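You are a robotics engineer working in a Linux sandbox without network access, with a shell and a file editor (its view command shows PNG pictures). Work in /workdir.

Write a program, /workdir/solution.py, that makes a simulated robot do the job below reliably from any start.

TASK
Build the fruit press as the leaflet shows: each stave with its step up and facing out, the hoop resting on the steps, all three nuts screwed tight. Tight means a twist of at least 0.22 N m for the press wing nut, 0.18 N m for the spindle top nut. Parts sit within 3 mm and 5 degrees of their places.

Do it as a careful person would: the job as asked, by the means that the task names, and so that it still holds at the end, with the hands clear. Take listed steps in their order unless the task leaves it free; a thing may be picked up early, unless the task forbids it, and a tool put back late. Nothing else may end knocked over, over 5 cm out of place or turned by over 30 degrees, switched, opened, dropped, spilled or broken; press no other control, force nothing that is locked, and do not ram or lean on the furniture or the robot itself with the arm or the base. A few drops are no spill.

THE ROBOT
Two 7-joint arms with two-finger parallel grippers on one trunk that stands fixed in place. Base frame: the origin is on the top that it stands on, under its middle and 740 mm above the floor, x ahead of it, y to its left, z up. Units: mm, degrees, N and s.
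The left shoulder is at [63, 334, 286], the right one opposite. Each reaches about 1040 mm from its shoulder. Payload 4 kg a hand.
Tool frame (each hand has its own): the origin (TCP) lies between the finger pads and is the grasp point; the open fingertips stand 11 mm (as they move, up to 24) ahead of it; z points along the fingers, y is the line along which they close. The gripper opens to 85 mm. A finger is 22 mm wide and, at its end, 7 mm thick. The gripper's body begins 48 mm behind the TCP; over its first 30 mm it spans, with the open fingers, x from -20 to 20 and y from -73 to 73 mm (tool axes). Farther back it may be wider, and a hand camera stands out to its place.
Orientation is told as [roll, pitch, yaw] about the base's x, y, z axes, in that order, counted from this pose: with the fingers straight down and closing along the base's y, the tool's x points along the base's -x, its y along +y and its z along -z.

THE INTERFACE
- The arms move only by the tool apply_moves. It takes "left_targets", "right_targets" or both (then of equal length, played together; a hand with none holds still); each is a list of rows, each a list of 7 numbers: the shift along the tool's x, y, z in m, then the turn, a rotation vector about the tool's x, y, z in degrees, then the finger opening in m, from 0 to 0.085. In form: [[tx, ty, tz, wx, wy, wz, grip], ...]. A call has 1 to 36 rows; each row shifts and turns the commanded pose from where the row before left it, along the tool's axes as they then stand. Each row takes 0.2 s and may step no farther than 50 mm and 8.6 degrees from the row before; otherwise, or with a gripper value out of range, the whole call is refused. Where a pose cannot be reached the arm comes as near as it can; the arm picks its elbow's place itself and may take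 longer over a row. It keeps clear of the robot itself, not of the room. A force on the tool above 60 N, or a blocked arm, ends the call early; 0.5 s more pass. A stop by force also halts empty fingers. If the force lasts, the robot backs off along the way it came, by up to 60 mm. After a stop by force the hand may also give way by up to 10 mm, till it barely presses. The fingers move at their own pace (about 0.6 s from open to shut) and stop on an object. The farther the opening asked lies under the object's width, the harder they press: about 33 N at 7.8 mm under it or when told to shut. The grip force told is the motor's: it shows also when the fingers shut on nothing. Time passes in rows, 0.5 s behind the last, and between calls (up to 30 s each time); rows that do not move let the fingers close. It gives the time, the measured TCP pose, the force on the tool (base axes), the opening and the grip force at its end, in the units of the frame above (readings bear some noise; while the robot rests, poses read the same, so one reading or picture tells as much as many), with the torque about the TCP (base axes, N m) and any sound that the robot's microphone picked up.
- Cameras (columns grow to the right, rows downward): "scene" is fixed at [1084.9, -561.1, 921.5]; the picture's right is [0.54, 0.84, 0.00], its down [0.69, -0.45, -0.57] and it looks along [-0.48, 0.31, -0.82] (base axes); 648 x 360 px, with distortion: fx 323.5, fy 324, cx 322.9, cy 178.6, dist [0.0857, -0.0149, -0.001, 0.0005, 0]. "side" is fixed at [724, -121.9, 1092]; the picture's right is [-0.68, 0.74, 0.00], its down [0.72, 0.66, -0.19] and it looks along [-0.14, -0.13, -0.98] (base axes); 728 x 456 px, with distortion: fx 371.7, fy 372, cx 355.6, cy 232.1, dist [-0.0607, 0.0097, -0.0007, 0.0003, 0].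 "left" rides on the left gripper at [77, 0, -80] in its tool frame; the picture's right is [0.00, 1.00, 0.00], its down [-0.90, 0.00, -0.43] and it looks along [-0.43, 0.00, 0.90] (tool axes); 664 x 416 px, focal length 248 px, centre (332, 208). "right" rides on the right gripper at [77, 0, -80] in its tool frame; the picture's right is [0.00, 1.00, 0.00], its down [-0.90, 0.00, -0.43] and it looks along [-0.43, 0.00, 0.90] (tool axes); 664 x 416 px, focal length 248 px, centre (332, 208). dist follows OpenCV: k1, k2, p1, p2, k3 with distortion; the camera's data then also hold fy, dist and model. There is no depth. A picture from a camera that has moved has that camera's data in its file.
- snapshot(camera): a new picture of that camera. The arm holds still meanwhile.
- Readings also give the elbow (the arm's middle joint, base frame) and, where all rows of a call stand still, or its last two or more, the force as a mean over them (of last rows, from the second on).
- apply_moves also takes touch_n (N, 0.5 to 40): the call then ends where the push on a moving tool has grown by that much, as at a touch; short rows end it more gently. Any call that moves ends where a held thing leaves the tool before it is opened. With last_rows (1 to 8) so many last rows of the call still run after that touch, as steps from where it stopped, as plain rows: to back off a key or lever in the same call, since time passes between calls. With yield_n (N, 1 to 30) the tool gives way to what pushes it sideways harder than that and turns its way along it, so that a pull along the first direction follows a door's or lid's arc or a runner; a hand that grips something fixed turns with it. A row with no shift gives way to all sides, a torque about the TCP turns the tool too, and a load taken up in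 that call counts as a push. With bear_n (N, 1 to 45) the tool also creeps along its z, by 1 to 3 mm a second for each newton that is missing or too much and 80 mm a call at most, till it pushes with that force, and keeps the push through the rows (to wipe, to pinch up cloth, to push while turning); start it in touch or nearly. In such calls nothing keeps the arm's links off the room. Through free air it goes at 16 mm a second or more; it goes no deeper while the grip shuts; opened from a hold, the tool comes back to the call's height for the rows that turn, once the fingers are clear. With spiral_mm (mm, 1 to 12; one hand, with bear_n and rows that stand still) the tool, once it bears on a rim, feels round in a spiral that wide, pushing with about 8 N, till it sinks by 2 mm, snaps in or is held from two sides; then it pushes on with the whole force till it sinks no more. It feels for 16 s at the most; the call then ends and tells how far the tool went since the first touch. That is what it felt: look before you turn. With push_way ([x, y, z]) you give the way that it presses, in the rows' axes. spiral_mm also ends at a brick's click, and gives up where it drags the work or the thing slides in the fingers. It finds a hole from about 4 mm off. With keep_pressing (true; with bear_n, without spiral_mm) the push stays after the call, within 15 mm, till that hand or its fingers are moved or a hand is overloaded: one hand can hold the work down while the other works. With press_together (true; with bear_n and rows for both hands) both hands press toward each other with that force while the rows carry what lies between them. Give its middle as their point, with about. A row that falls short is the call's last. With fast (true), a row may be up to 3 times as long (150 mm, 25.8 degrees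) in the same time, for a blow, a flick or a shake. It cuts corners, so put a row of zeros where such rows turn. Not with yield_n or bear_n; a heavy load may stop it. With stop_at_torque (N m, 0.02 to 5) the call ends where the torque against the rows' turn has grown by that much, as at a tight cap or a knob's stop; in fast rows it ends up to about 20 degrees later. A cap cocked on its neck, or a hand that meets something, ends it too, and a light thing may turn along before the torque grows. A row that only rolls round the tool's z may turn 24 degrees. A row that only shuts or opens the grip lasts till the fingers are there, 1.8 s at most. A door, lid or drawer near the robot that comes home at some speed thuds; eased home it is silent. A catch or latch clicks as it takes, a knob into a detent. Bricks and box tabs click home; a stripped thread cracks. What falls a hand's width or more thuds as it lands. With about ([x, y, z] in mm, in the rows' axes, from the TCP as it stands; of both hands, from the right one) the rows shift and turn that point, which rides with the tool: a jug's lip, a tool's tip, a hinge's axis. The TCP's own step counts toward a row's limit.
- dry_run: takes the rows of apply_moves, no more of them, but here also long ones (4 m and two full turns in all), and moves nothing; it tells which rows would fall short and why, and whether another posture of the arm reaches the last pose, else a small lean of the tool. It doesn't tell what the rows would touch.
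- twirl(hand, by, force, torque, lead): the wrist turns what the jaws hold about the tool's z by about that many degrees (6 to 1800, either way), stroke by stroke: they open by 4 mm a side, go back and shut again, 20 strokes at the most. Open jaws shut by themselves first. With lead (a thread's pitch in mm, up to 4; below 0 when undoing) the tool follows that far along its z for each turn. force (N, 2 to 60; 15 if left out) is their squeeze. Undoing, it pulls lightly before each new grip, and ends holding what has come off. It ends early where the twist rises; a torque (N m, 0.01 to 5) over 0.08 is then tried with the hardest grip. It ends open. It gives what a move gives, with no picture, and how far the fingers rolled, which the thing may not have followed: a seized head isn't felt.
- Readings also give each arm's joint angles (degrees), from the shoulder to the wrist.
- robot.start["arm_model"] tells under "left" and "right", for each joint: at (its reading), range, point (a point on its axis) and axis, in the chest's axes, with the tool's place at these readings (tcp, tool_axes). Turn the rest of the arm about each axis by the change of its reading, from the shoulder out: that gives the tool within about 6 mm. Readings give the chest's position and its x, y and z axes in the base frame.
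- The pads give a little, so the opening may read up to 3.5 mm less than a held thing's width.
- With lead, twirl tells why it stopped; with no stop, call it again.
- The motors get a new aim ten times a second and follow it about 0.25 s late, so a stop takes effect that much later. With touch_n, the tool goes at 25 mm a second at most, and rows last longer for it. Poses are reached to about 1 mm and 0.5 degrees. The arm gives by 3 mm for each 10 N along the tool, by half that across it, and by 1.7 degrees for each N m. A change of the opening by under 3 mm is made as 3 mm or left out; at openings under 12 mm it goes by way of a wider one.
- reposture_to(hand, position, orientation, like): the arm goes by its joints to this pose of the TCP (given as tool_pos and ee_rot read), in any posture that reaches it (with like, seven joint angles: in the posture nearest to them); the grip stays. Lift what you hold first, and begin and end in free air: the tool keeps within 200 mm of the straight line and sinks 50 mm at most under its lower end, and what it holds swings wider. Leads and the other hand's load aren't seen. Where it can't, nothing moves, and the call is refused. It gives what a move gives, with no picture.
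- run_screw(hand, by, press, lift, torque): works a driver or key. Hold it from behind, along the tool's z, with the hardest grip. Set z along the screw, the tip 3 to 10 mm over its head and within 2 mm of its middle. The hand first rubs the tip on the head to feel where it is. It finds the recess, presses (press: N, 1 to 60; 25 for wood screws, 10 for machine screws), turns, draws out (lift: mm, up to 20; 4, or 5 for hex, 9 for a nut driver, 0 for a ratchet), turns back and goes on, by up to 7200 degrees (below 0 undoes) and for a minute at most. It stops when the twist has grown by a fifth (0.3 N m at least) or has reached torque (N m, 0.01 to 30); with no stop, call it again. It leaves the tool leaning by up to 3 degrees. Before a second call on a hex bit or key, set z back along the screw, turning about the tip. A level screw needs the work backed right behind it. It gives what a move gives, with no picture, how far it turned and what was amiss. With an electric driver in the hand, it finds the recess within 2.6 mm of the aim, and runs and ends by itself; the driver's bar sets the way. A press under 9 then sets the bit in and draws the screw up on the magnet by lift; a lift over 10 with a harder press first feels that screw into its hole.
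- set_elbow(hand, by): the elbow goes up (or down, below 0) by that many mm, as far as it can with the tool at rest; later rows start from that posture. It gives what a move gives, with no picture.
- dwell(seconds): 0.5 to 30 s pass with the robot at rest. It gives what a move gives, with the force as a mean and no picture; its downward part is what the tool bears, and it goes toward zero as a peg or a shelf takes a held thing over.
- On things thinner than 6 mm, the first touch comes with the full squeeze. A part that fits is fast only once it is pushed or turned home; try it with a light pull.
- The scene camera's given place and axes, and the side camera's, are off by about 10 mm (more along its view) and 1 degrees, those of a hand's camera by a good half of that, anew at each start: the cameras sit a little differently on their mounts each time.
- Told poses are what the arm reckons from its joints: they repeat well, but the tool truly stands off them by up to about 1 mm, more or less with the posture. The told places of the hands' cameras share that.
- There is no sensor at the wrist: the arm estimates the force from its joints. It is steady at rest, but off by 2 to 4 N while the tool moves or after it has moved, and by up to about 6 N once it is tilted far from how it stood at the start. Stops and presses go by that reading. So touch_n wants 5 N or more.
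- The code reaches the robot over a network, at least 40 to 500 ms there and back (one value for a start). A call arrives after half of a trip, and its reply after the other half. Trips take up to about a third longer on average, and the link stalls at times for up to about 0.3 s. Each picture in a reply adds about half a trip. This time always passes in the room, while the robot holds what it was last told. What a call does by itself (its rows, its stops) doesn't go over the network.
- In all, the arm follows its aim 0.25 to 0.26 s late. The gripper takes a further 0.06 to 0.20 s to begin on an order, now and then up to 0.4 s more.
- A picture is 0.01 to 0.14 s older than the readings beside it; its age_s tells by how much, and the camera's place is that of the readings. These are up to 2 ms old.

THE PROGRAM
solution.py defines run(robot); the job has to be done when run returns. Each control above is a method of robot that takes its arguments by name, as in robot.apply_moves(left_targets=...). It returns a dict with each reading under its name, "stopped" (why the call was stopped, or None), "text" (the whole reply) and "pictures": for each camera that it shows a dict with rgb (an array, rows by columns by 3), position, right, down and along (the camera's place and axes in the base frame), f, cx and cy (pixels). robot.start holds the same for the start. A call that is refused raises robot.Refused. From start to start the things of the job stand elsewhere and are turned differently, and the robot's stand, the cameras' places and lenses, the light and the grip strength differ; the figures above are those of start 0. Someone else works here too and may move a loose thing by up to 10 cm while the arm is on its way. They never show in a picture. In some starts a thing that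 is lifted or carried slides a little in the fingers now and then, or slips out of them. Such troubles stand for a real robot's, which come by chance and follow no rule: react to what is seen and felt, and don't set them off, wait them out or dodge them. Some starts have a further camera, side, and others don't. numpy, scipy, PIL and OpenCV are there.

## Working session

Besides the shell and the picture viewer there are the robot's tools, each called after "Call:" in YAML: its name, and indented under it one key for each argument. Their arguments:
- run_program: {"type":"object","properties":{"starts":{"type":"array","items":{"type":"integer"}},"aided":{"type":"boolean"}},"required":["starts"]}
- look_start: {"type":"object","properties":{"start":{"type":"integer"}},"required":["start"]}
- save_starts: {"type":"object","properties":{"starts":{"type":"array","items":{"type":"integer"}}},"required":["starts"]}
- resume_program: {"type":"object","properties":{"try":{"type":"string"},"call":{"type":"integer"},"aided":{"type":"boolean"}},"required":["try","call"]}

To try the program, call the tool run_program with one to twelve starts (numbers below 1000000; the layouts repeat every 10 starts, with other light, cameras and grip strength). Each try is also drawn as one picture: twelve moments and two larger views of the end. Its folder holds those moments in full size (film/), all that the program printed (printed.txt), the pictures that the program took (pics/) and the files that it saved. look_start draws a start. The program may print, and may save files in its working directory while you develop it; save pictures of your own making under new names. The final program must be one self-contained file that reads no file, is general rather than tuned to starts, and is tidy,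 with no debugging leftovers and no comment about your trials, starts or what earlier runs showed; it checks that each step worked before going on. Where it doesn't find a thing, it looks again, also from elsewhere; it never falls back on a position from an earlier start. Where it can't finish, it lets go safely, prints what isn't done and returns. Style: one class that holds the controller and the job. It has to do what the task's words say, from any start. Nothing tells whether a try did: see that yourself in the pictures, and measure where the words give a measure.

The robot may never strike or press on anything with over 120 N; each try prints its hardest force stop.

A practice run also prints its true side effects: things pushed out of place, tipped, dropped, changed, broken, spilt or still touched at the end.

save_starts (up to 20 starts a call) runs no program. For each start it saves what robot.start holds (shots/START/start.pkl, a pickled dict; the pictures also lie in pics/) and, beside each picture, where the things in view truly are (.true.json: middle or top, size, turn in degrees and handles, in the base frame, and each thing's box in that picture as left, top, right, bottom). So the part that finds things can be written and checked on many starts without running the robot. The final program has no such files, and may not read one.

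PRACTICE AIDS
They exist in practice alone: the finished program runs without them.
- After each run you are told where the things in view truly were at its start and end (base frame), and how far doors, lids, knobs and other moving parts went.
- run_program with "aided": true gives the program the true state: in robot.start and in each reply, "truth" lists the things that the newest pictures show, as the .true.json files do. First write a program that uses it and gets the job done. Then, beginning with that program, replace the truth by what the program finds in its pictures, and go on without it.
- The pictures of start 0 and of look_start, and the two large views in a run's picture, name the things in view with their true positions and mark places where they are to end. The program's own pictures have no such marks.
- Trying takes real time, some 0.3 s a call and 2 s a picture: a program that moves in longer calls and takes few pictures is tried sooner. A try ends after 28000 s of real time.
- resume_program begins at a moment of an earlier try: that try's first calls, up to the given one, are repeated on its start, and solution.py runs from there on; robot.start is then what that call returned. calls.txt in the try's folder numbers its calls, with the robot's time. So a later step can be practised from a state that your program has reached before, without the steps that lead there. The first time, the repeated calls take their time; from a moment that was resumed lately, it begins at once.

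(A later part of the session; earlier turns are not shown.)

```bash
cd /workdir && cat src/e_control.py
```

```text
# ---------------------------------------------------------------- the controller and the job

class FruitPress:
    """Drives the robot, keeps track of where every thing lies, and builds the press."""

    def __init__(self, robot):
        self.robot = robot
        self.readings = robot.start
        self.arms = {hand: make_arm(robot.start, hand) for hand in HANDS}
        self.aims = {hand: self.tool(hand) for hand in HANDS}
        self.openings = dict.fromkeys(HANDS, WIDE)
        self.mounts = {}
        self.hand = "right"
        self.held = None
        self.things = [Record(name="stand", shape=make_robot_stand(self.arms.values()), pose=np.eye(4))]

    # ------------------------------------------------------------ readings and plain moves

    def reading(self, name, hand=None):
        return np.array(self.readings[f"{hand or self.hand}_{name}"], float)

    def tool(self, hand=None):
        roll, pitch, yaw = self.reading("ee_rot", hand)
        return shift(*self.reading("tool_pos", hand)) @ turn(Z, yaw) @ turn(Y, pitch) @ turn(X, roll) @ DOWN

    @property
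    def aim(self):
        return self.aims[self.hand]

    def call(self, control, **arguments):
        reply = getattr(self.robot, control)(**arguments)
        if "right_tool_pos" in reply:
            self.readings = reply
            if self.held:
                self.held.pose = self.tool() @ self.held.in_hand
        return reply

    def play(self, way, openings=None, **options):
        """Send the tool through these poses, one a row. Tells whether all rows ran."""
        openings = np.broadcast_to(self.openings[self.hand] if openings is None else openings, len(way))
        start = self.aim
        steps = [inverse(A) @ B for A, B in zip([start, *way], way)]
        rows = [[*map(float, S[:3, 3] / 1000), *map(float, rotation_vector(S)), float(opening) / 1000]
                for S, opening in zip(steps, openings)]
        self.aims[self.hand], self.openings[self.hand] = way[-1], float(openings[-1])
        for first in range(0, len(rows), 36):
            reply = self.call("apply_moves", **{f"{self.hand}_targets": rows[first:first + 36]}, **options)
            if reply["stopped"] or "out of reach" in reply["text"]:
                self.aims[self.hand] = tool = self.tool()
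                if "on the row's line" in reply["text"]:
                    self.aims[self.hand] = min(through(start, way, stride=0.25, swing=0.25), key=lambda T: sum(apart(T, tool)))
                return False
        return True

    def slide(self, *poses, speed=120.0, opening=None, **options):
        """Straight through these poses, at this many mm a second."""
        return self.play(through(self.aim, poses, stride=speed / 5), opening, **options)

    def set_fingers(self, opening):
        return self.play([self.aim], opening)

    def squeeze(self, width):
        """Shut the fingers hard on a thing of this width. Tells whether they hold it."""
        return (self.set_fingers(max(width - 11, 0)) and self.reading("finger_force") > 10
                and -min(4.5, width - 1.5) < self.reading("finger_gap") - width < 2.5)

    # ------------------------------------------------------------ keeping clear

    def gaps(self, balls, ignore=(), enough=20.0):
        """For each set of balls, its least distance to the table and the things on it."""
        gaps = np.minimum((balls[..., 2] - balls[..., 3]).min(axis=1), enough)
        for thing in self.things:
            if thing.pose is not None and thing is not self.held and not any(thing is t for t in ignore):
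                gaps = np.minimum(gaps, gaps_to(thing.shape, thing.pose, balls, enough))
        return gaps

    def load_balls(self):
        """The working hand and what it holds, in the tool's frame."""
        if not self.held:
            return hand_balls(max(self.openings[self.hand], self.reading("finger_gap")))
        load = place_balls(self.held.in_hand[None], outline_balls(self.held.shape))[0]
        return np.vstack([hand_balls(self.reading("finger_gap")), load])

    def arm_gaps(self, hand, postures, idle=True):
        """How far the arm keeps from the things, and arm and hand from the idle arm."""
        balls = arm_balls(self.arms[hand], postures)
        gaps = self.gaps(balls[:, 2:], enough=30)
        if idle:
            def whole(hand, postures):
                tools = arm_chain(self.arms[hand], postures)[0]
                outline = np.array([(0, 0, z, 75) for z in (-40, -150, -250)] + [(60, 0, -130, 55)], float)
                return np.hstack([arm_balls(self.arms[hand], postures), place_balls(tools, outline)])

            other = HANDS[1 - HANDS.index(hand)]
            mine, theirs = whole(hand, postures), whole(other, self.reading("joint angles", other)[None])[0]
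            between = np.linalg.norm(mine[:, :, None, :3] - theirs[:, :3], axis=3) - mine[:, :, None, 3] - theirs[:, 3]
            gaps = np.minimum(gaps, between.min(axis=(1, 2)))
        return gaps

    def find_route(self, goal, then=(), droop=np.inf, margin=14.0):
        """A clear way of rows to the goal and on through `then`, that leaves the elbow within droop of its top."""
        arm, start, balls = self.arms[self.hand], self.aim, self.load_balls()
        posture = self.reading("joint angles")
        ends = np.array([start, goal])
        spans = np.linalg.norm(stretch(arm, ends), axis=1)
        margin = min(margin, self.gaps(place_balls(ends, balls)).min() - 1)
        least_leeway = min(4, leeway(arm, posture[None])[0] - 1)
        top, best = ends[:, 2, 3].max(), elbow_up(arm, [goal, *then][-1][None])[0]
        detours = [(None, 0)] + [(top + rise, aside) for aside in (0, 120, -120) for rise in (0, 45, 90, 140, 200, 270)]
        for (height, aside), long_way in product(detours, (False, True)):
            if height is None:
                way = blend(start, goal, long_way=long_way)
            else:
                A, B = (shift(z=height - T[2, 3]) @ T for T in ends)
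                level_leg = blend(A, B, long_way=long_way)
                bow = np.sin(np.linspace(0, np.pi, len(level_leg) + 1)[1:, None])
                level_leg[:, :3, 3] += aside * bow * unit(np.cross(Z, B[:3, 3] - A[:3, 3]))
                way = np.concatenate([blend(start, A), level_leg, blend(B, goal)])
            way = within_reach(arm, way, min(NEAREST + 15, *spans), max(FARTHEST - 15, *spans))
            way = through(start, [*way[:-1], goal], stride=48, swing=8.4)
            postures = track(arm, posture, [*way, *through(goal, [goal, *then])])
            elbows = arm_chain(arm, np.array([postures[-1], best]))[1][:, 3]
            if (leeway(arm, postures).min() > least_leeway and distance(*elbows) < droop
                    and self.arm_gaps(self.hand, postures).min() > 8
                    and self.gaps(place_balls(through(start, way, stride=14, swing=4), balls)).min() >= margin):
                return way
        return None

    def swing_to(self, posture):
        """Go by the joints to this posture, if that way is clear."""
        arm = self.arms[self.hand]
        postures = np.linspace(self.reading("joint angles"), posture, 40)
        tools = arm_chain(arm, postures)[0]
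        if (leeway(arm, postures[-1:])[0] < 5 or self.arm_gaps(self.hand, postures).min() < 8
                or self.gaps(place_balls(tools, self.load_balls()), enough=30).min() < 25):
            return False
        goal = tools[-1]
        angles = Rotation.from_matrix((goal @ DOWN)[:3, :3]).as_euler("ZYX", degrees=True)[::-1]
        try:
            reply = self.call("reposture_to", hand=self.hand, position=goal[:3, 3].tolist(),
                              orientation=angles.tolist(), like=postures[-1].tolist())
        except self.robot.Refused:
            return False
        self.aims[self.hand] = goal if max(apart(goal, self.tool())) < 2 else self.tool()
        return not reply["stopped"]

    def travel(self, goal, opening=None, then=()):
        """Go to the goal through free air, in a posture from which the poses `then` can be reached."""
        arm = self.arms[self.hand]

        def raised(T, height):
            return within_reach(arm, (shift(z=max(0, height - T[2, 3])) @ T)[None], 300, 690)[0]

        def swing_above_goal(height):
            last, *back = [*then[::-1], goal, raised(goal, height)]
            return self.swing_to(track(arm, elbow_up(arm, last[None])[0], through(last, back))[-1])

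        if max(apart(self.aim, self.tool())) > 2:
            self.aims[self.hand] = self.tool()
        way = self.find_route(goal, then, droop=120)
        for height in (150, 250, 340, 420):
            if way is None and not any(swing_above_goal(h) for h in (180, 260, 340, 420)):
                up = self.find_route(raised(self.aim, height))
                if up is not None:
                    self.play(up)
            if way is None:
                way = self.find_route(goal, then, droop=height + 20)
        if way is None:
            raise RuntimeError("found no clear way for the hand")
        if not self.play(way, opening):
            raise RuntimeError("the hand was stopped on its way")

    def rest_pose(self, hand):
        return shift(330, 380 * np.sign(self.arms[hand].points[0, 1]), 400) @ turn(Z, 90 if hand == "right" else 60) @ DOWN

    def change_to(self, hand):
        """Put the working hand out of the way and go on with this one."""
        if hand != self.hand:
            self.travel(self.rest_pose(self.hand))
            self.hand = hand

    # ------------------------------------------------------------ choosing grips

    def rate_grips(self, hand, part, poses, grips, lift):
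        """How well each grip suits the part at each pose, when the hand comes and goes straight up and down."""
        arm = self.arms[hand]
        tools = (poses[:, None] @ np.array([grip.pose for grip in grips])).reshape(-1, 4, 4)
        which_pose, which_grip = np.divmod(np.arange(len(tools)), len(grips))
        tilts = np.degrees(np.arccos(np.clip(-tools[:, 2, 2], -1, 1)))
        live = np.nonzero(tilts < 73)[0]
        for height in (0, lift):
            span = np.linalg.norm(stretch(arm, shift(z=height) @ tools[live]), axis=1)
            live = live[(span > NEAREST) & (span < FARTHEST)]
        scores = np.full(len(tools), -np.inf)
        if len(live):
            postures = [elbow_up(arm, tools[live])]
            for height in np.linspace(0, lift, int(lift / 50) + 2)[1:]:
                postures.append(follow(arm, postures[-1], shift(z=height) @ tools[live]))
            free = np.min([leeway(arm, q) for q in postures], axis=0)
            clear = (free > 7) & (self.arm_gaps(hand, postures[0], idle=False) > 15)
            live = live[clear]
            costs = np.array([grip.cost for grip in grips])[which_grip[live]]
            scores[live] = np.minimum(free[clear], 30) * 0.08 - costs - tilts[live] * 0.025
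        room = np.full(len(tools), 5.0)
        for width, opening in {(grip.width, grip.opening) for grip in grips}:
            alike = live[np.array([(grip.width, grip.opening) == (width, opening) for grip in grips])[which_grip[live]]]
            shut, closing, wide = (hand_balls(gap) for gap in (width, width + 4, opening))
            stages = [(0, shut, None), (0, closing, -0.3), *((h, wide, 0.5) for h in np.linspace(0, lift, int(lift / 14) + 2))]
            for some in np.array_split(alike, len(alike) // 3000 + 1):
                for height, balls, from_part in stages:
                    some = some[room[some] > 1.5]
                    raised = shift(z=height) @ tools[some]
                    if balls is not closing:
                        room[some] = np.minimum(room[some], self.gaps(place_balls(raised, balls), [part], 5))
                    if from_part is not None and height < 60:
                        local = place_balls(inverse(poses)[which_pose[some]] @ raised, balls)
                        room[some[gaps_to(part.shape, np.eye(4), local, 2) < from_part]] = 0
        return np.where(room > 1.5, scores + np.sqrt(np.maximum(room, 0)) * 2 - 4.5, -np.inf).reshape(len(poses), -1)

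    def rate_places(self, hand, part, places, usable, lift=LIFT):
        """For each place and usable grip, the best score among the part's twins, and that twin's pose."""
        poses = np.array(places)[:, None] @ part.twins
        scores = np.full((*poses.shape[:2], len(part.grips)), -np.inf)
        grips = [grip for grip, use in zip(part.grips, usable) if use]
        if grips:
            rated = self.rate_grips(hand, part, poses.reshape(-1, 4, 4), grips, lift)
            scores[..., usable] = rated.reshape(*poses.shape[:2], -1) - (0 if hand == self.hand else 3)
        return Record(scores=scores.max(axis=1), poses=poses[np.arange(len(poses))[:, None], scores.argmax(axis=1)])

    def spots(self, part):
        """Bare places amid the things on the table, where a part can be set down and gripped anew."""
        corners = [place(t.pose, np.concatenate(t.shape.solids))[:, :2] for t in (self.rack, self.mat, self.leaflet)]
        outline = ConvexHull(np.vstack([(0, 0), *corners])).equations
        points = grid(450, 20) + self.base.pose[:3, 3]
        points = points[(points[:, :2] @ outline[:, :2].T + outline[:, 2]).max(axis=1) < -15]
        balls = np.array([[(x, y, z, 0) for z in (4, 60, 120)] for x, y, _ in points])
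        room = np.min([gaps_to(t.shape, t.pose, balls, 130) for t in self.things
                       if t.pose is not None and t is not part], axis=0)
        spans = np.array([np.linalg.norm(points[:, :2] - arm.points[1, :2], axis=1) for arm in self.arms.values()])
        unease = np.maximum(np.abs(spans - 480) - 60, 0)
        merit = np.where(room > part.radius + 12, room, -np.inf)
        near = np.linalg.norm(points - part.pose[:3, 3], axis=1) * 0.02
        return points[list({int((merit - near - 0.4 * u).argmax()) for u in (*unease, unease.max(axis=0))})]

    def plan(self, part, goals, lift):
        """The best move toward one of the goals: straight there, or to a stop on the table for a new grip."""
        def best_move(places, worths, final):
            scores = np.array([picks[hand].scores + places[hand].scores + worths for hand in HANDS])
            h, where, g = np.unravel_index(scores.argmax(), scores.shape)
            return Record(score=scores.max(), hand=HANDS[h], grip=part.grips[g], final=final, where=where,
                          source=picks[HANDS[h]].poses[0, g], target=places[HANDS[h]].poses[where, g])

        def usable(rated):
            scores = rated.scores.max(axis=0)
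            ways = np.array([(grip.width, *grip.pose[:3, 2], *grip.pose[:3, 0]) for grip in part.grips]).round(2)
            kinds = np.unique(ways, axis=0, return_inverse=True)[1]
            return np.array([score > -np.inf and (scores[kinds == kind] > score).sum() < 2
                             for score, kind in zip(scores, kinds)])

        finals = np.array([grip.final for grip in part.grips])
        picks = {hand: self.rate_places(hand, part, [part.pose], finals | True) for hand in HANDS}
        ends = {hand: self.rate_places(hand, part, goals, finals, lift) for hand in HANDS}
        move = best_move(ends, 0, True)
        if move.score < -7 and part.stands:
            cradles = [self.rack.pose @ T for T in part.cradles]
            cradles = [T for T in cradles if self.gaps(np.array([[(*T[:2, 3], 45, 20)]]), [part, self.rack])[0] > 15]
            places = np.array(cradles + [shift(*spot) @ stand for spot in self.spots(part) for stand in part.stands])
            onward = np.max([(self.rate_places(hand, part, places, usable(ends[hand])).scores
                              + ends[hand].scores.max(axis=0)).max(axis=1) for hand in HANDS], axis=0)
            leans = np.degrees(np.arccos(np.clip(places[:, 2, 2], -1, 1)))
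            worths = np.maximum(onward, -20) - leans / 8 - 10 + 10 * (np.arange(len(places)) < len(cradles))
            stops = {hand: self.rate_places(hand, part, places, usable(picks[hand])) for hand in HANDS}
            move = max(move, best_move(stops, worths[:, None], False), key=lambda move: move.score)
        if move.score == -np.inf:
            raise RuntimeError(f"no grip brings the {part.name} to its place")
        return move

    # ------------------------------------------------------------ looking

    def look(self):
        picture = self.call("snapshot", camera=self.hand)["pictures"][self.hand]
        view = make_view(picture, self.mounts.get(self.hand, np.eye(4)))
        mask_fingers(view, self.reading("finger_gap"))
        return view

    def peek(self, point, reach, views=(), ignore=()):
        """Look at the point from this far, and from another side than these views did."""
        arm = self.arms[self.hand]
        sides = np.array([turn(heading(a), slant)[:3, 2] for a in range(0, 360, 30) for slant in (8, 22, 36, 50)])
        eyes = point + reach * sides
        for s, T in self.others(*ignore):
            eyes = eyes[[not hidden(s, T, eye, point[None])[0] for eye in eyes]] if len(eyes) > 8 else eyes
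        cameras = np.array([frame(eye, point - eye, heading(a)) for eye in eyes for a in range(0, 360, 30)])
        tools = cameras @ turn(X, -6) @ inverse(CAMERA)
        spans = np.linalg.norm(stretch(arm, tools), axis=1)
        tools = tools[(tools[:, 2, 2] < -0.45) & (spans > NEAREST + 10) & (spans < FARTHEST)]
        if len(tools):
            postures = elbow_up(arm, tools)
            sides = unit((tools @ CAMERA)[:, :3, 3] - point)
            merit = 40 * sides[:, 2] - 0.06 * np.abs(postures - self.reading("joint angles")).sum(axis=1)
            for view in views:
                merit -= 60 * np.maximum(0.6 - np.linalg.norm(sides - unit(view.pose[:3, 3] - point), axis=1), 0)
            clear = ((leeway(arm, postures) > 12) & (self.arm_gaps(self.hand, postures) > 20)
                     & (self.gaps(place_balls(tools, hand_balls(WIDE)), enough=30) > 25))
            for i in sorted(np.nonzero(clear)[0], key=lambda i: -merit[i])[:3]:
                try:
                    self.travel(tools[i], WIDE)
                    return self.look()
                except RuntimeError:
                    continue
        if reach > 500:
            raise RuntimeError("found no place to look from")
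        return self.peek(point, reach * 1.3, views, ignore)

    def others(self, *things):
        """The shapes and poses of all else that may hide these things."""
        return [(t.shape, t.pose) for t in self.things if t.pose is not None and not any(t is s for s in things)]

    def refit(self, thing, views, spread, reaches=(5, 3, 2, 1.5), axes=None, least=0.25):
        """Bring the thing's pose in line with these views; tells whether they show it there."""
        result = fit(thing.shape, thing.pose, views, spread, reaches, self.others(thing), axes)
        self.note(thing, result)
        if result.share > least:
            thing.pose = result.pose
        return result.share > least

    def note(self, thing, result):
        pass

    # ------------------------------------------------------------ taking and setting

    def take(self, part, grip, lift):
        """Take the part by this grip and lift it. Tells whether the fingers hold it."""
        at = part.pose @ grip.pose
        self.travel(shift(z=lift) @ at, grip.opening, then=[at])
        if self.slide(at, touch_n=10) or distance(self.aim[:3, 3], at[:3, 3]) < 3:
            if self.squeeze(grip.width):
                off = inverse(self.tool()) @ at
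                part.in_hand = shift(off[0, 3], 0, off[2, 3]) @ turn(Y, rotation_vector(off)[1]) @ inverse(grip.pose)
                self.held = part
                self.slide(shift(z=lift) @ at)
                return True
            self.set_fingers(grip.opening)
        self.slide(shift(z=lift) @ at)
        return False

    def carry_to(self, pose):
        """The tool pose that brings the held part to this pose."""
        return pose @ inverse(self.held.in_hand)

    def lower(self, goal, first_touch, push=12.0, pace=1.3, twist=0.0):
        """Lower the held part to the goal, feeling round for the way in wherever it lands too high."""
        part = self.held
        tries = [np.zeros(3)] + [pace * r * heading(a + 45 * r) for r in (1, 2) for a in range(0, 360, 90 // r)]
        self.slide(self.carry_to(shift(z=first_touch + 3) @ goal))
        centre, height, tried = np.zeros(3), first_touch, 0
        while tried < len(tries):
            swivel = about(goal[:3, 3], turn(Z, twist * (0, 1, -1)[tried % 3]))
            below = shift(*centre + tries[tried]) @ swivel @ goal
            self.slide(self.carry_to(shift(z=height + 2.5) @ below), self.carry_to(shift(z=-2) @ below), touch_n=push)
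            reached = part.pose[2, 3] - goal[2, 3]
            if reached < 4:
                return True
            if reached < height - 1.5:
                centre, tried = (part.pose - goal)[:3, 3] * (1, 1, 0), 0
            else:
                tried += 1
            height = min(height, reached)
            self.slide(shift(z=2.5) @ self.aim)
        return False

    def let_go(self, opening, lift):
        self.held = None
        self.set_fingers(opening)
        self.slide(shift(z=lift) @ self.aim)
```

```bash
cd /workdir && cat harness.py exp/e9.py exp/e5.py exp/e6.py lg.sh mk.sh
```

```text
# ---------------------------------------------------------------- dev harness
import json, pickle, time, os, sys
np.set_printoptions(precision=1, suppress=True, linewidth=200)
MR=shift(-2.9,3.15,-3.25)@turn([0.04,0.6,0.55]); ML=shift(2.1,-1.43,-1.29)@turn([0.55,-0.64,-0.22])
def show(T): return f'{np.round(T[:3,3],2).tolist()} rpy {np.round(Rotation.from_matrix(T[:3,:3]).as_euler("xyz",degrees=True),2).tolist()}'
class Dev(FruitPress):
    n = 0; nv = 0
    def call(self, control, **k):
        r = super().call(control, **k); self.n += 1
        if control != 'snapshot':
            extra = [l for l in r['text'].split('\n') if l and not l.startswith(('left_', 'right_', 'clock', 'chest')) and 'joints allow' not in l and not l.startswith(('hardest','stops so'))]
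            o = {a: (len(b) if 'targets' in a else b) for a, b in k.items() if a not in ('like','hand')}
            R = self.reading
            print(f"#{self.n} t{r.get('clock')} {control[:5]} {self.hand[0]}", list(o.values())[:1] if len(o)==1 else o, 'at', R('tool_pos'), R('ee_rot'), 'err', self.tool()[:3,3]-self.aim[:3,3], 'F', R('wrist_force'), 'T', R('ft_torque').tolist(), 'gap', R('finger_gap'), R('finger_force'), 'J', R('joint angles').round().astype(int), *(['\n      >>', extra] if extra else []), flush=True)
        else:
            c = k['camera']; P = r['pictures'][c]; name = f'v{self.nv:03d}'; self.nv += 1
            cv2.imwrite(name + '.png', P['rgb'][:, :, ::-1])
            d = {k: (v.tolist() if hasattr(v, 'tolist') else v) for k, v in P.items() if k != 'rgb'}
            d['state'] = {k: v for k, v in self.readings.items() if k.startswith(('left_', 'right_'))}
            d['truth'] = r.get('truth'); d['hand'] = c; d['mount'] = self.mounts.get(c, np.eye(4)).tolist()
            d['things'] = [(t.name, t.pose.tolist()) for t in self.things if t.pose is not None]
            json.dump(d, open(name + '.json', 'w')); self.truth = r.get('truth')
            print(f'#{self.n} snap {name}', flush=True)
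        return r
    def take(self, part, grip, lift):
        if type(self.robot).__name__ == 'Fake': self.robot.width = grip.width
        return super().take(part, grip, lift)
    def true(self, word):
        return [(t['centre'], t['yaw'], t['tilt']) for t in (self.truth or []) if word in t['name']]
    def add(self, name, s, pose):
        t = Record(name=name, shape=s, pose=pose); self.things.append(t); return t
    def world0(self):
        self.mounts = {'right': MR, 'left': ML}
        rack = shift(265, -225)
        self.base = self.add('base', make_base(), shift(557.5, -175.5) @ turn(Z, 4.7))
        self.rack = self.add('rack', make_rack(), rack)
        self.mat = self.add('mat', make_mat(), shift(845, -235) @ turn(Z, 3))
        self.leaflet = self.add('leaflet', make_leaflet(), shift(811, -37.5) @ turn(Z, 3.7))
        self.ring = self.put(ring_part(), shift(827.2, -163.5, 8) @ turn(Z, 2.9))
        self.staves = [self.put(stave_part(), rack @ s) for s in RACK_SLOTS]
        self.hoop = self.put(hoop_part(), shift(776, -316, 8))
        self.plunger = self.put(plunger_part(), shift(931, -268, 8))
        self.beam = self.put(beam_part(), rack @ RACK_BEAM)
        self.bar = self.put(bar_part(), shift(265, -335, 18))
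        self.top_nut = self.put(top_nut_part(), shift(969.5, -357, 8))
        self.nuts = [self.put(wing_nut_part(), grounded(make_wing_nut(), T)) for T in pickle.load(open('/workdir/nuts0.pkl','rb'))]
    def put(self, part, pose): part.pose = pose; self.things.append(part); return part
    def note(self, thing, r):
        d = inverse(thing.pose) @ r.pose
        print(f'      fit {thing.name} share {r.share:.2f} n {r.count} moved {np.round((r.pose-thing.pose)[:3,3],2).tolist()} {np.round(rotation_vector(r.pose @ inverse(thing.pose)),2).tolist()} -> {show(r.pose)}')
    def save(self, label, **more):
        pickle.dump(dict(poses=[t.pose for t in self.things], in_hand=[getattr(t,'in_hand',None) for t in self.things], held=[t is self.held for t in self.things], aims=self.aims, openings=self.openings, hand=self.hand, mounts=self.mounts, n=self.n, more=more), open(f'at{self.n}.pkl', 'wb'))
        print(f'==== {label}: call {self.n}, real {time.time()-T0:.0f} s', flush=True)
    def restore(self, run, n):
        import glob
        d = pickle.load(open(glob.glob(f'/workdir/runs/{run:03d}_*/at{n}.pkl')[0], 'rb'))
        for t, p, i, h in zip(self.things, d['poses'], d['in_hand'], d['held']):
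            t.pose = p; t.in_hand = i
            if h: self.held = t
        self.aims, self.openings, self.hand, self.mounts, self.n = d['aims'], d['openings'], d['hand'], d['mounts'], d['n']
        if type(self.robot).__name__ == 'Fake': self.robot.jump(self.aims); self.readings = self.robot.reply()
        return d['more']
    def camera_at(self, eye, target, yaw):
        cam = frame(eye, np.array(target, float) - eye, heading(yaw + 90))
        return cam @ inverse(CAMERA)
def pose(x, y, z, yaw, az=0, tilt=0):
    return shift(x, y, z) @ turn(heading(az - 90), tilt) @ turn(Z, yaw) @ DOWN
T0=time.time()
import builtins, warnings; warnings.simplefilter("ignore")
LOG=open('log.txt','w')
def print(*a,**k):
    k.pop('flush',None); builtins.print(*a,file=LOG,flush=True,**k)
    if os.getcwd().startswith('/tmp/fake'): builtins.print(*a,**k)
def bring(d, part, goals_of, lift, above, first_touch, targets, do_lower=True):
    """dev version of the transfer"""
    for leg in range(4):
        t=time.time(); m=d.plan(part, goals_of(), lift); print('PLAN',part.name,m.hand,'final',m.final,'score',round(m.score,1),'grip',show(m.grip.pose@DOWN),'tool',show(m.source@m.grip.pose@DOWN),'->',show(m.target@m.grip.pose@DOWN),f'{time.time()-t:.1f}s')
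        d.change_to(m.hand); part.pose=m.source
        twin=inverse(goals_of()[m.where])@m.target if m.final else None
        at=part.pose@m.grip.pose
        d.travel(within_reach(d.arms[d.hand],(shift(z=55)@at)[None],NEAREST,FARTHEST)[0],m.grip.opening,[at]); v=d.look()
        round_=len(part.twins)>10
        d.refit(part,[v],(3,3,.2,1,1,0 if round_ else 3),axes=shift(*part.pose[:3,3]))
        if not d.take(part,m.grip,LIFT): print('TAKE FAILED'); d.look(); return None
        v=d.look()
        if d.refit(part,[v],(1,.5,.4,1,2,1),axes=d.tool()): part.in_hand=inverse(d.tool())@part.pose
        d.save('taken')
        if not m.final:
            d.travel(d.carry_to(shift(z=LIFT)@m.target),then=[d.carry_to(m.target)]); v=d.look()
            if d.refit(part,[v],(1,.5,.4,1,2,1),axes=d.tool()): part.in_hand=inverse(d.tool())@part.pose
            d.slide(d.carry_to(shift(z=-3)@m.target),touch_n=6); print('   SET',show(part.pose))
            d.let_go(m.grip.opening,LIFT); part.pose=m.target
            if m.target[2,2]>.8: part.pose=grounded(part.shape,level(m.target))
            if part.name=='wing nut' and type(d.robot).__name__!='Fake':
                c=place(part.pose,(0,0,10)); vs=[d.peek(c,150,ignore=[part])]; vs.append(d.peek(c,150,vs,[part]))
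                z0=lowest(part.shape,part.pose); rs=search(part.shape,[grounded(part.shape,shift(*c)@R@shift(z=-10),z0) for R in attitudes(20)],grid(12,3),vs,2,(3,3,2,10,10,10),d.others(part))
                print([round(r.share,2) for r in rs],show(rs[0].pose),lowest(part.shape,rs[0].pose)); part.pose=grounded(part.shape,rs[0].pose) if z0<3 else rs[0].pose
            else: d.refit(part,[d.look()],(3,3,.2,2,2,3),axes=shift(*part.pose[:3,3]))
            d.save('staged')
            continue
        goal=goals_of()[m.where]@twin
        d.travel(d.carry_to(shift(z=lift)@goal),then=[d.carry_to(goal)])
        d.slide(d.carry_to(shift(z=above)@goal)); v=d.look()
        for t in targets: d.refit(t,[v],(1,1,0,0,0,.5))
        if d.refit(part,[v],(1,.5,.4,1,2,1),axes=d.tool()): part.in_hand=inverse(d.tool())@part.pose
        goal=goals_of()[m.where]@twin
        d.save('above',goal=goal,grip=m.grip)
        if not do_lower: return goal,m.grip
        ok=d.lower(goal,first_touch); print('   LOWERED',ok,show(inverse(goal)@part.pose))
        if not ok: d.look(); return None
        d.let_go(m.grip.opening,45); part.pose=goal; v=d.look(); d.refit(part,[v],(1,1,1,1,1,0),axes=level(goal)); print(d.true(part.name)); d.save('done '+part.name)
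        return goal,m.grip
def run(robot):
    d=Dev(robot); d.world0(); d.restore(12,31)
    d.beam.pose=d.base.pose@shift(z=POST_SHOULDER)
    for nut,x in zip(d.nuts[:1],(-POST_X,POST_X)):
        r=bring(d,nut,lambda:[d.base.pose@shift(x,0,POST_SHOULDER+BEAM_HEIGHT)@T for T in spun(30,180)],45,30,17,[d.base],False)
        if not r: return
        goal,grip=r
        d.slide(d.carry_to(shift(z=21)@goal)); d.slide(d.carry_to(goal),touch_n=6,speed=20); print('NUT AT',show(inverse(goal)@nut.pose)); d.save('touch')
        def height():
            v=d.look(); rs=[fit(nut.shape,goal@shift(z=z)@turn(Z,a),[v],(.5,.5,2,1,1,8),(3,2,1.5),d.others(nut)) for z in (0,3,6) for a in range(0,180,15)]
            r=max(rs,key=lambda r:r.share); print('   HEIGHT',round(r.share,2),show(inverse(goal)@r.pose)); return inverse(goal)@r.pose
        d.held=None
        def roll(a,step,**o): return d.play(np.array([d.aim@turn(Z,b) for b in np.linspace(0,a,int(np.ceil(abs(a)/step))+1)[1:]]),**o)
        if leeway(d.arms[d.hand],track(d.arms[d.hand],d.reading('joint angles'),[d.aim@turn(Z,a) for a in range(10,181,10)])).min()<2:
            d.set_fingers(grip.opening); roll(-180,23); d.squeeze(42)
        h=7
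        for i in range(20):
            if h>1.5: ok=roll(180,23,stop_at_torque=.35)
            else:
                for k in range(12):
                    ok=roll(15,3,stop_at_torque=.3)
                    if not ok or abs(d.reading('ft_torque')[2])>.6: ok=False; break
            if not ok: break
            d.play([d.aim],grip.opening); d.play([shift(z=-.625)@d.aim]); roll(-180,23)
            h=height()[2,3]; d.squeeze(42)
        d.call('dwell',seconds=1); d.set_fingers(grip.opening); height(); d.save('tight')
        for t in (.2,.35):
            d.call('twirl',hand=d.hand,by=60,force=30,lead=1.25,torque=t); d.aims[d.hand]=d.tool(); d.openings[d.hand]=float(d.reading('finger_gap')); height()
        d.slide(shift(z=40)@d.aim); nut.pose=goal@height(); d.save('turned')
    top=lambda z:[d.beam.pose@shift(z=z)]
    r=bring(d,d.bar,lambda:top(SQUARE_FOOT),45,32,26,[d.beam])
    if not r: return
    nut=d.top_nut
    r=bring(d,nut,lambda:top(SQUARE_FOOT+BAR_HEIGHT),45,24,14,[d.bar],False)
    if not r: return
    goal,grip=r
    d.slide(d.carry_to(shift(z=17)@goal)); d.slide(d.carry_to(goal),touch_n=6,speed=20); print('NUT AT',show(inverse(goal)@nut.pose)); d.save('touch')
    d.held=None
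    for by in (720,1800,1800):
        r=d.call('twirl',hand=d.hand,by=by,force=20,lead=1.25,torque=.28); d.aims[d.hand]=d.tool(); d.openings[d.hand]=float(d.reading('finger_gap'))
        v=d.look(); r=max([fit(nut.shape,goal@shift(z=z),[v],(.5,.5,2,1,1,0),(3,2,1.5),d.others(nut)) for z in (0,3,6)],key=lambda r:r.share); print('   HEIGHT',round(r.share,2),show(inverse(goal)@r.pose))
    d.slide(shift(z=40)@d.aim); d.look()
from scipy.optimize import linear_sum_assignment
def run(robot):
    d=Dev(robot); d.world0(); d.openings['right']=34; d.n=36
    if type(robot).__name__=='Fake':
        d.aims={'left':pose(330,380,400,60),'right':shift(529.8,-132.1,260.2)@turn(Z,-139.7)@turn(Y,-19.6)@DOWN}; robot.jump(d.aims); d.readings=robot.reply()
    d.ring.pose=d.base.pose@shift(z=PAN_FLOOR)
    order=(18,90,162,54,126,198,270,342,234,306)
    picks=np.array([d.rate_grips('right',s,[s.pose],30)[0] for s in d.staves])
    keep=[s.pose for s in d.staves]; sets=[]
    for s,a in zip(d.staves,order):
        s.pose=d.ring.pose@slot_pose(a); sets.append(d.rate_grips('right',s,[s.pose],95)[0])
    for s,p in zip(d.staves,keep): s.pose=p
    both=np.array(sets)[:,None]+picks[None]; best=both.max(2); print(best)
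    for slot,k in zip(*linear_sum_assignment(np.exp(-np.maximum(best,-30)/2))):
            s=d.staves[k]; angle=order[slot]; grip=s.grips[int(both[slot,k].argmax())]
            print('stave',s.pose[:2,3],'slot',angle,'grip',show(grip.pose@DOWN),best[slot,k])
            d.travel(shift(z=55)@s.pose@grip.pose,grip.opening); v=d.look()
            d.refit(s,[v],(2,2,0,.5,.5,1))
            if not d.take(s,grip,30): return
            goal=d.ring.pose@slot_pose(angle)
            d.travel(d.carry_to(shift(z=110)@goal),then=[d.carry_to(goal)])
            d.slide(d.carry_to(shift(z=27)@goal)); v=d.look()
            d.refit(d.ring,[v],(1,1,0,0,0,1))
            if d.refit(s,[v],(1.5,.7,.5,.5,1,.5),axes=d.tool()): s.in_hand=inverse(d.tool())@s.pose
            goal=d.ring.pose@slot_pose(angle)
            ok=d.lower(goal,17); print('   LOWERED',ok,show(inverse(goal)@s.pose))
            if not ok: return
            d.let_go(grip.opening,45); s.pose=goal
            d.save('stave')

    if not bring(d,d.hoop,lambda:[d.ring.pose@shift(z=STAVE_STEP)],95,24,14,[d.ring]): return
    if not bring(d,d.plunger,lambda:[d.ring.pose],185,122,114,[d.hoop]): return
    if not bring(d,d.beam,lambda:[d.base.pose@shift(z=POST_SHOULDER)],55,44,36,[d.base]): return
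def run(robot):
    d=Dev(robot); d.world0()
    d.hand='left'; d.travel(pose(330,380,400,60)); d.hand='right'
    for (x,y),yaws in [((468,-347),(100,180,260)),((172,-380),(20,100,180))]:
        for yaw in yaws:
            T=within_reach(d.arms['right'],pose(x,y,75,yaw)[None],NEAREST,FARTHEST)[0]
            try: d.travel(T); d.look()
            except RuntimeError as e: print(e)
    if not bring(d,d.beam,lambda:[d.base.pose@shift(z=POST_SHOULDER)],55,44,36,[d.base]): return
    T=d.aim; d.call('reposture_to',hand='right',position=T[:3,3].tolist(),orientation=Rotation.from_matrix((T@DOWN)[:3,:3]).as_euler("ZYX",degrees=True)[::-1].tolist(),like=d.reading('joint angles').tolist()); d.save('end')
#!/bin/bash
# lg.sh RUN [sed range]
sed -n "${2:-1,\$}p" /workdir/runs/$(printf %03d $1)_*/log.txt | sed -e 's/stopped in row \([0-9]*\).*got/touch row \1/' -e "s/{'[a-z]*_targets': //" -e 's/  */ /g' | cut -c1-${3:-200}
#!/bin/bash
# mk.sh [experiment.py]  -> solution.py
cd /workdir
if [ -n "$1" ]; then cat src/[a-y]_*.py harness.py "$1" > solution.py; else cat src/*.py > solution.py; fi
python -c "import ast;ast.parse(open('/workdir/solution.py').read())"
```

Call:
resume_program:
  try: "012_start0"
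  call: 31
  aided: true

```text
start 0: the program crashed; ended at 418 s after 159 calls; force stops 0; side effects: none; picture: runs/015_start0/film.png
truly, at the start (base frame, mm): fruit press base middle [559.0, -186.0, 102.0], turned 5.0 degrees; slotted foot ring middle [828.0, -163.0, 17.0], turned 3.0 degrees; oak press stave middle [161.0, -260.0, 59.0], turned 0.0 degrees; oak press stave middle [213.0, -260.0, 59.0], turned 0.0 degrees; oak press stave middle [265.0, -260.0, 59.0], turned 0.0 degrees; oak press stave middle [317.0, -260.0, 59.0], turned 0.0 degrees; oak press stave middle [369.0, -260.0, 59.0], turned 0.0 degrees; oak press stave middle [161.0, -190.0, 59.0], turned 0.0 degrees; oak press stave middle [213.0, -190.0, 59.0], turned 0.0 degrees; oak press stave middle [265.0, -190.0, 59.0], turned 0.0 degrees; oak press stave middle [317.0, -190.0, 59.0], turned 0.0 degrees; oak press stave middle [369.0, -190.0, 59.0], turned 0.0 degrees; press basket hoop middle [776.0, -316.0, 21.0], turned 3.0 degrees; pressing plunger middle [931.0, -268.0, 54.0], turned 3.0 degrees; press beam with spindle middle [265.0, -118.0, 75.0], turned 0.0 degrees; press turning bar middle [265.0, -335.0, 24.0], turned 0.0 degrees
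truly, at the end (base frame, mm): fruit press base middle [558.0, -186.0, 102.0], turned 5.0 degrees; slotted foot ring middle [828.0, -163.0, 17.0], turned 3.0 degrees; oak press stave middle [161.0, -260.0, 59.0], turned 0.0 degrees; oak press stave middle [213.0, -260.0, 59.0], turned 0.0 degrees; oak press stave middle [265.0, -260.0, 59.0], turned 0.0 degrees; oak press stave middle [317.0, -260.0, 59.0], turned 0.0 degrees; oak press stave middle [369.0, -260.0, 59.0], turned 0.0 degrees; oak press stave middle [161.0, -190.0, 59.0], turned 0.0 degrees; oak press stave middle [213.0, -190.0, 59.0], turned 0.0 degrees; oak press stave middle [265.0, -190.0, 59.0], turned 0.0 degrees; oak press stave middle [317.0, -190.0, 59.0], turned 0.0 degrees; oak press stave middle [369.0, -190.0, 59.0], turned 0.0 degrees; press basket hoop middle [776.0, -316.0, 21.0], turned 3.0 degrees; pressing plunger middle [931.0, -268.0, 54.0], turned 3.0 degrees; press beam with spindle middle [557.0, -175.0, 192.0], turned -175.0 degrees; press turning bar middle [264.0, -332.0, 24.0], turned -3.0 degrees
Traceback (most recent call last):
  File "solution.py", line 1327, in run
    r=bring(d,d.bar,lambda:top(SQUARE_FOOT),45,32,26,[d.beam])
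  File "solution.py", line 1286, in bring
    d.travel(d.carry_to(shift(z=lift)@goal),then=[d.carry_to(goal)])
    ~~~~~~~~^^^^^^^^^^^^^^^^^^^^^^^^^^^^^^^^^^^^^^^^^^^^^^^^^^^^^^^^
  File "solution.py", line 978, in travel
    raise RuntimeError("the hand was stopped on its way")
RuntimeError: the hand was stopped on its way
```

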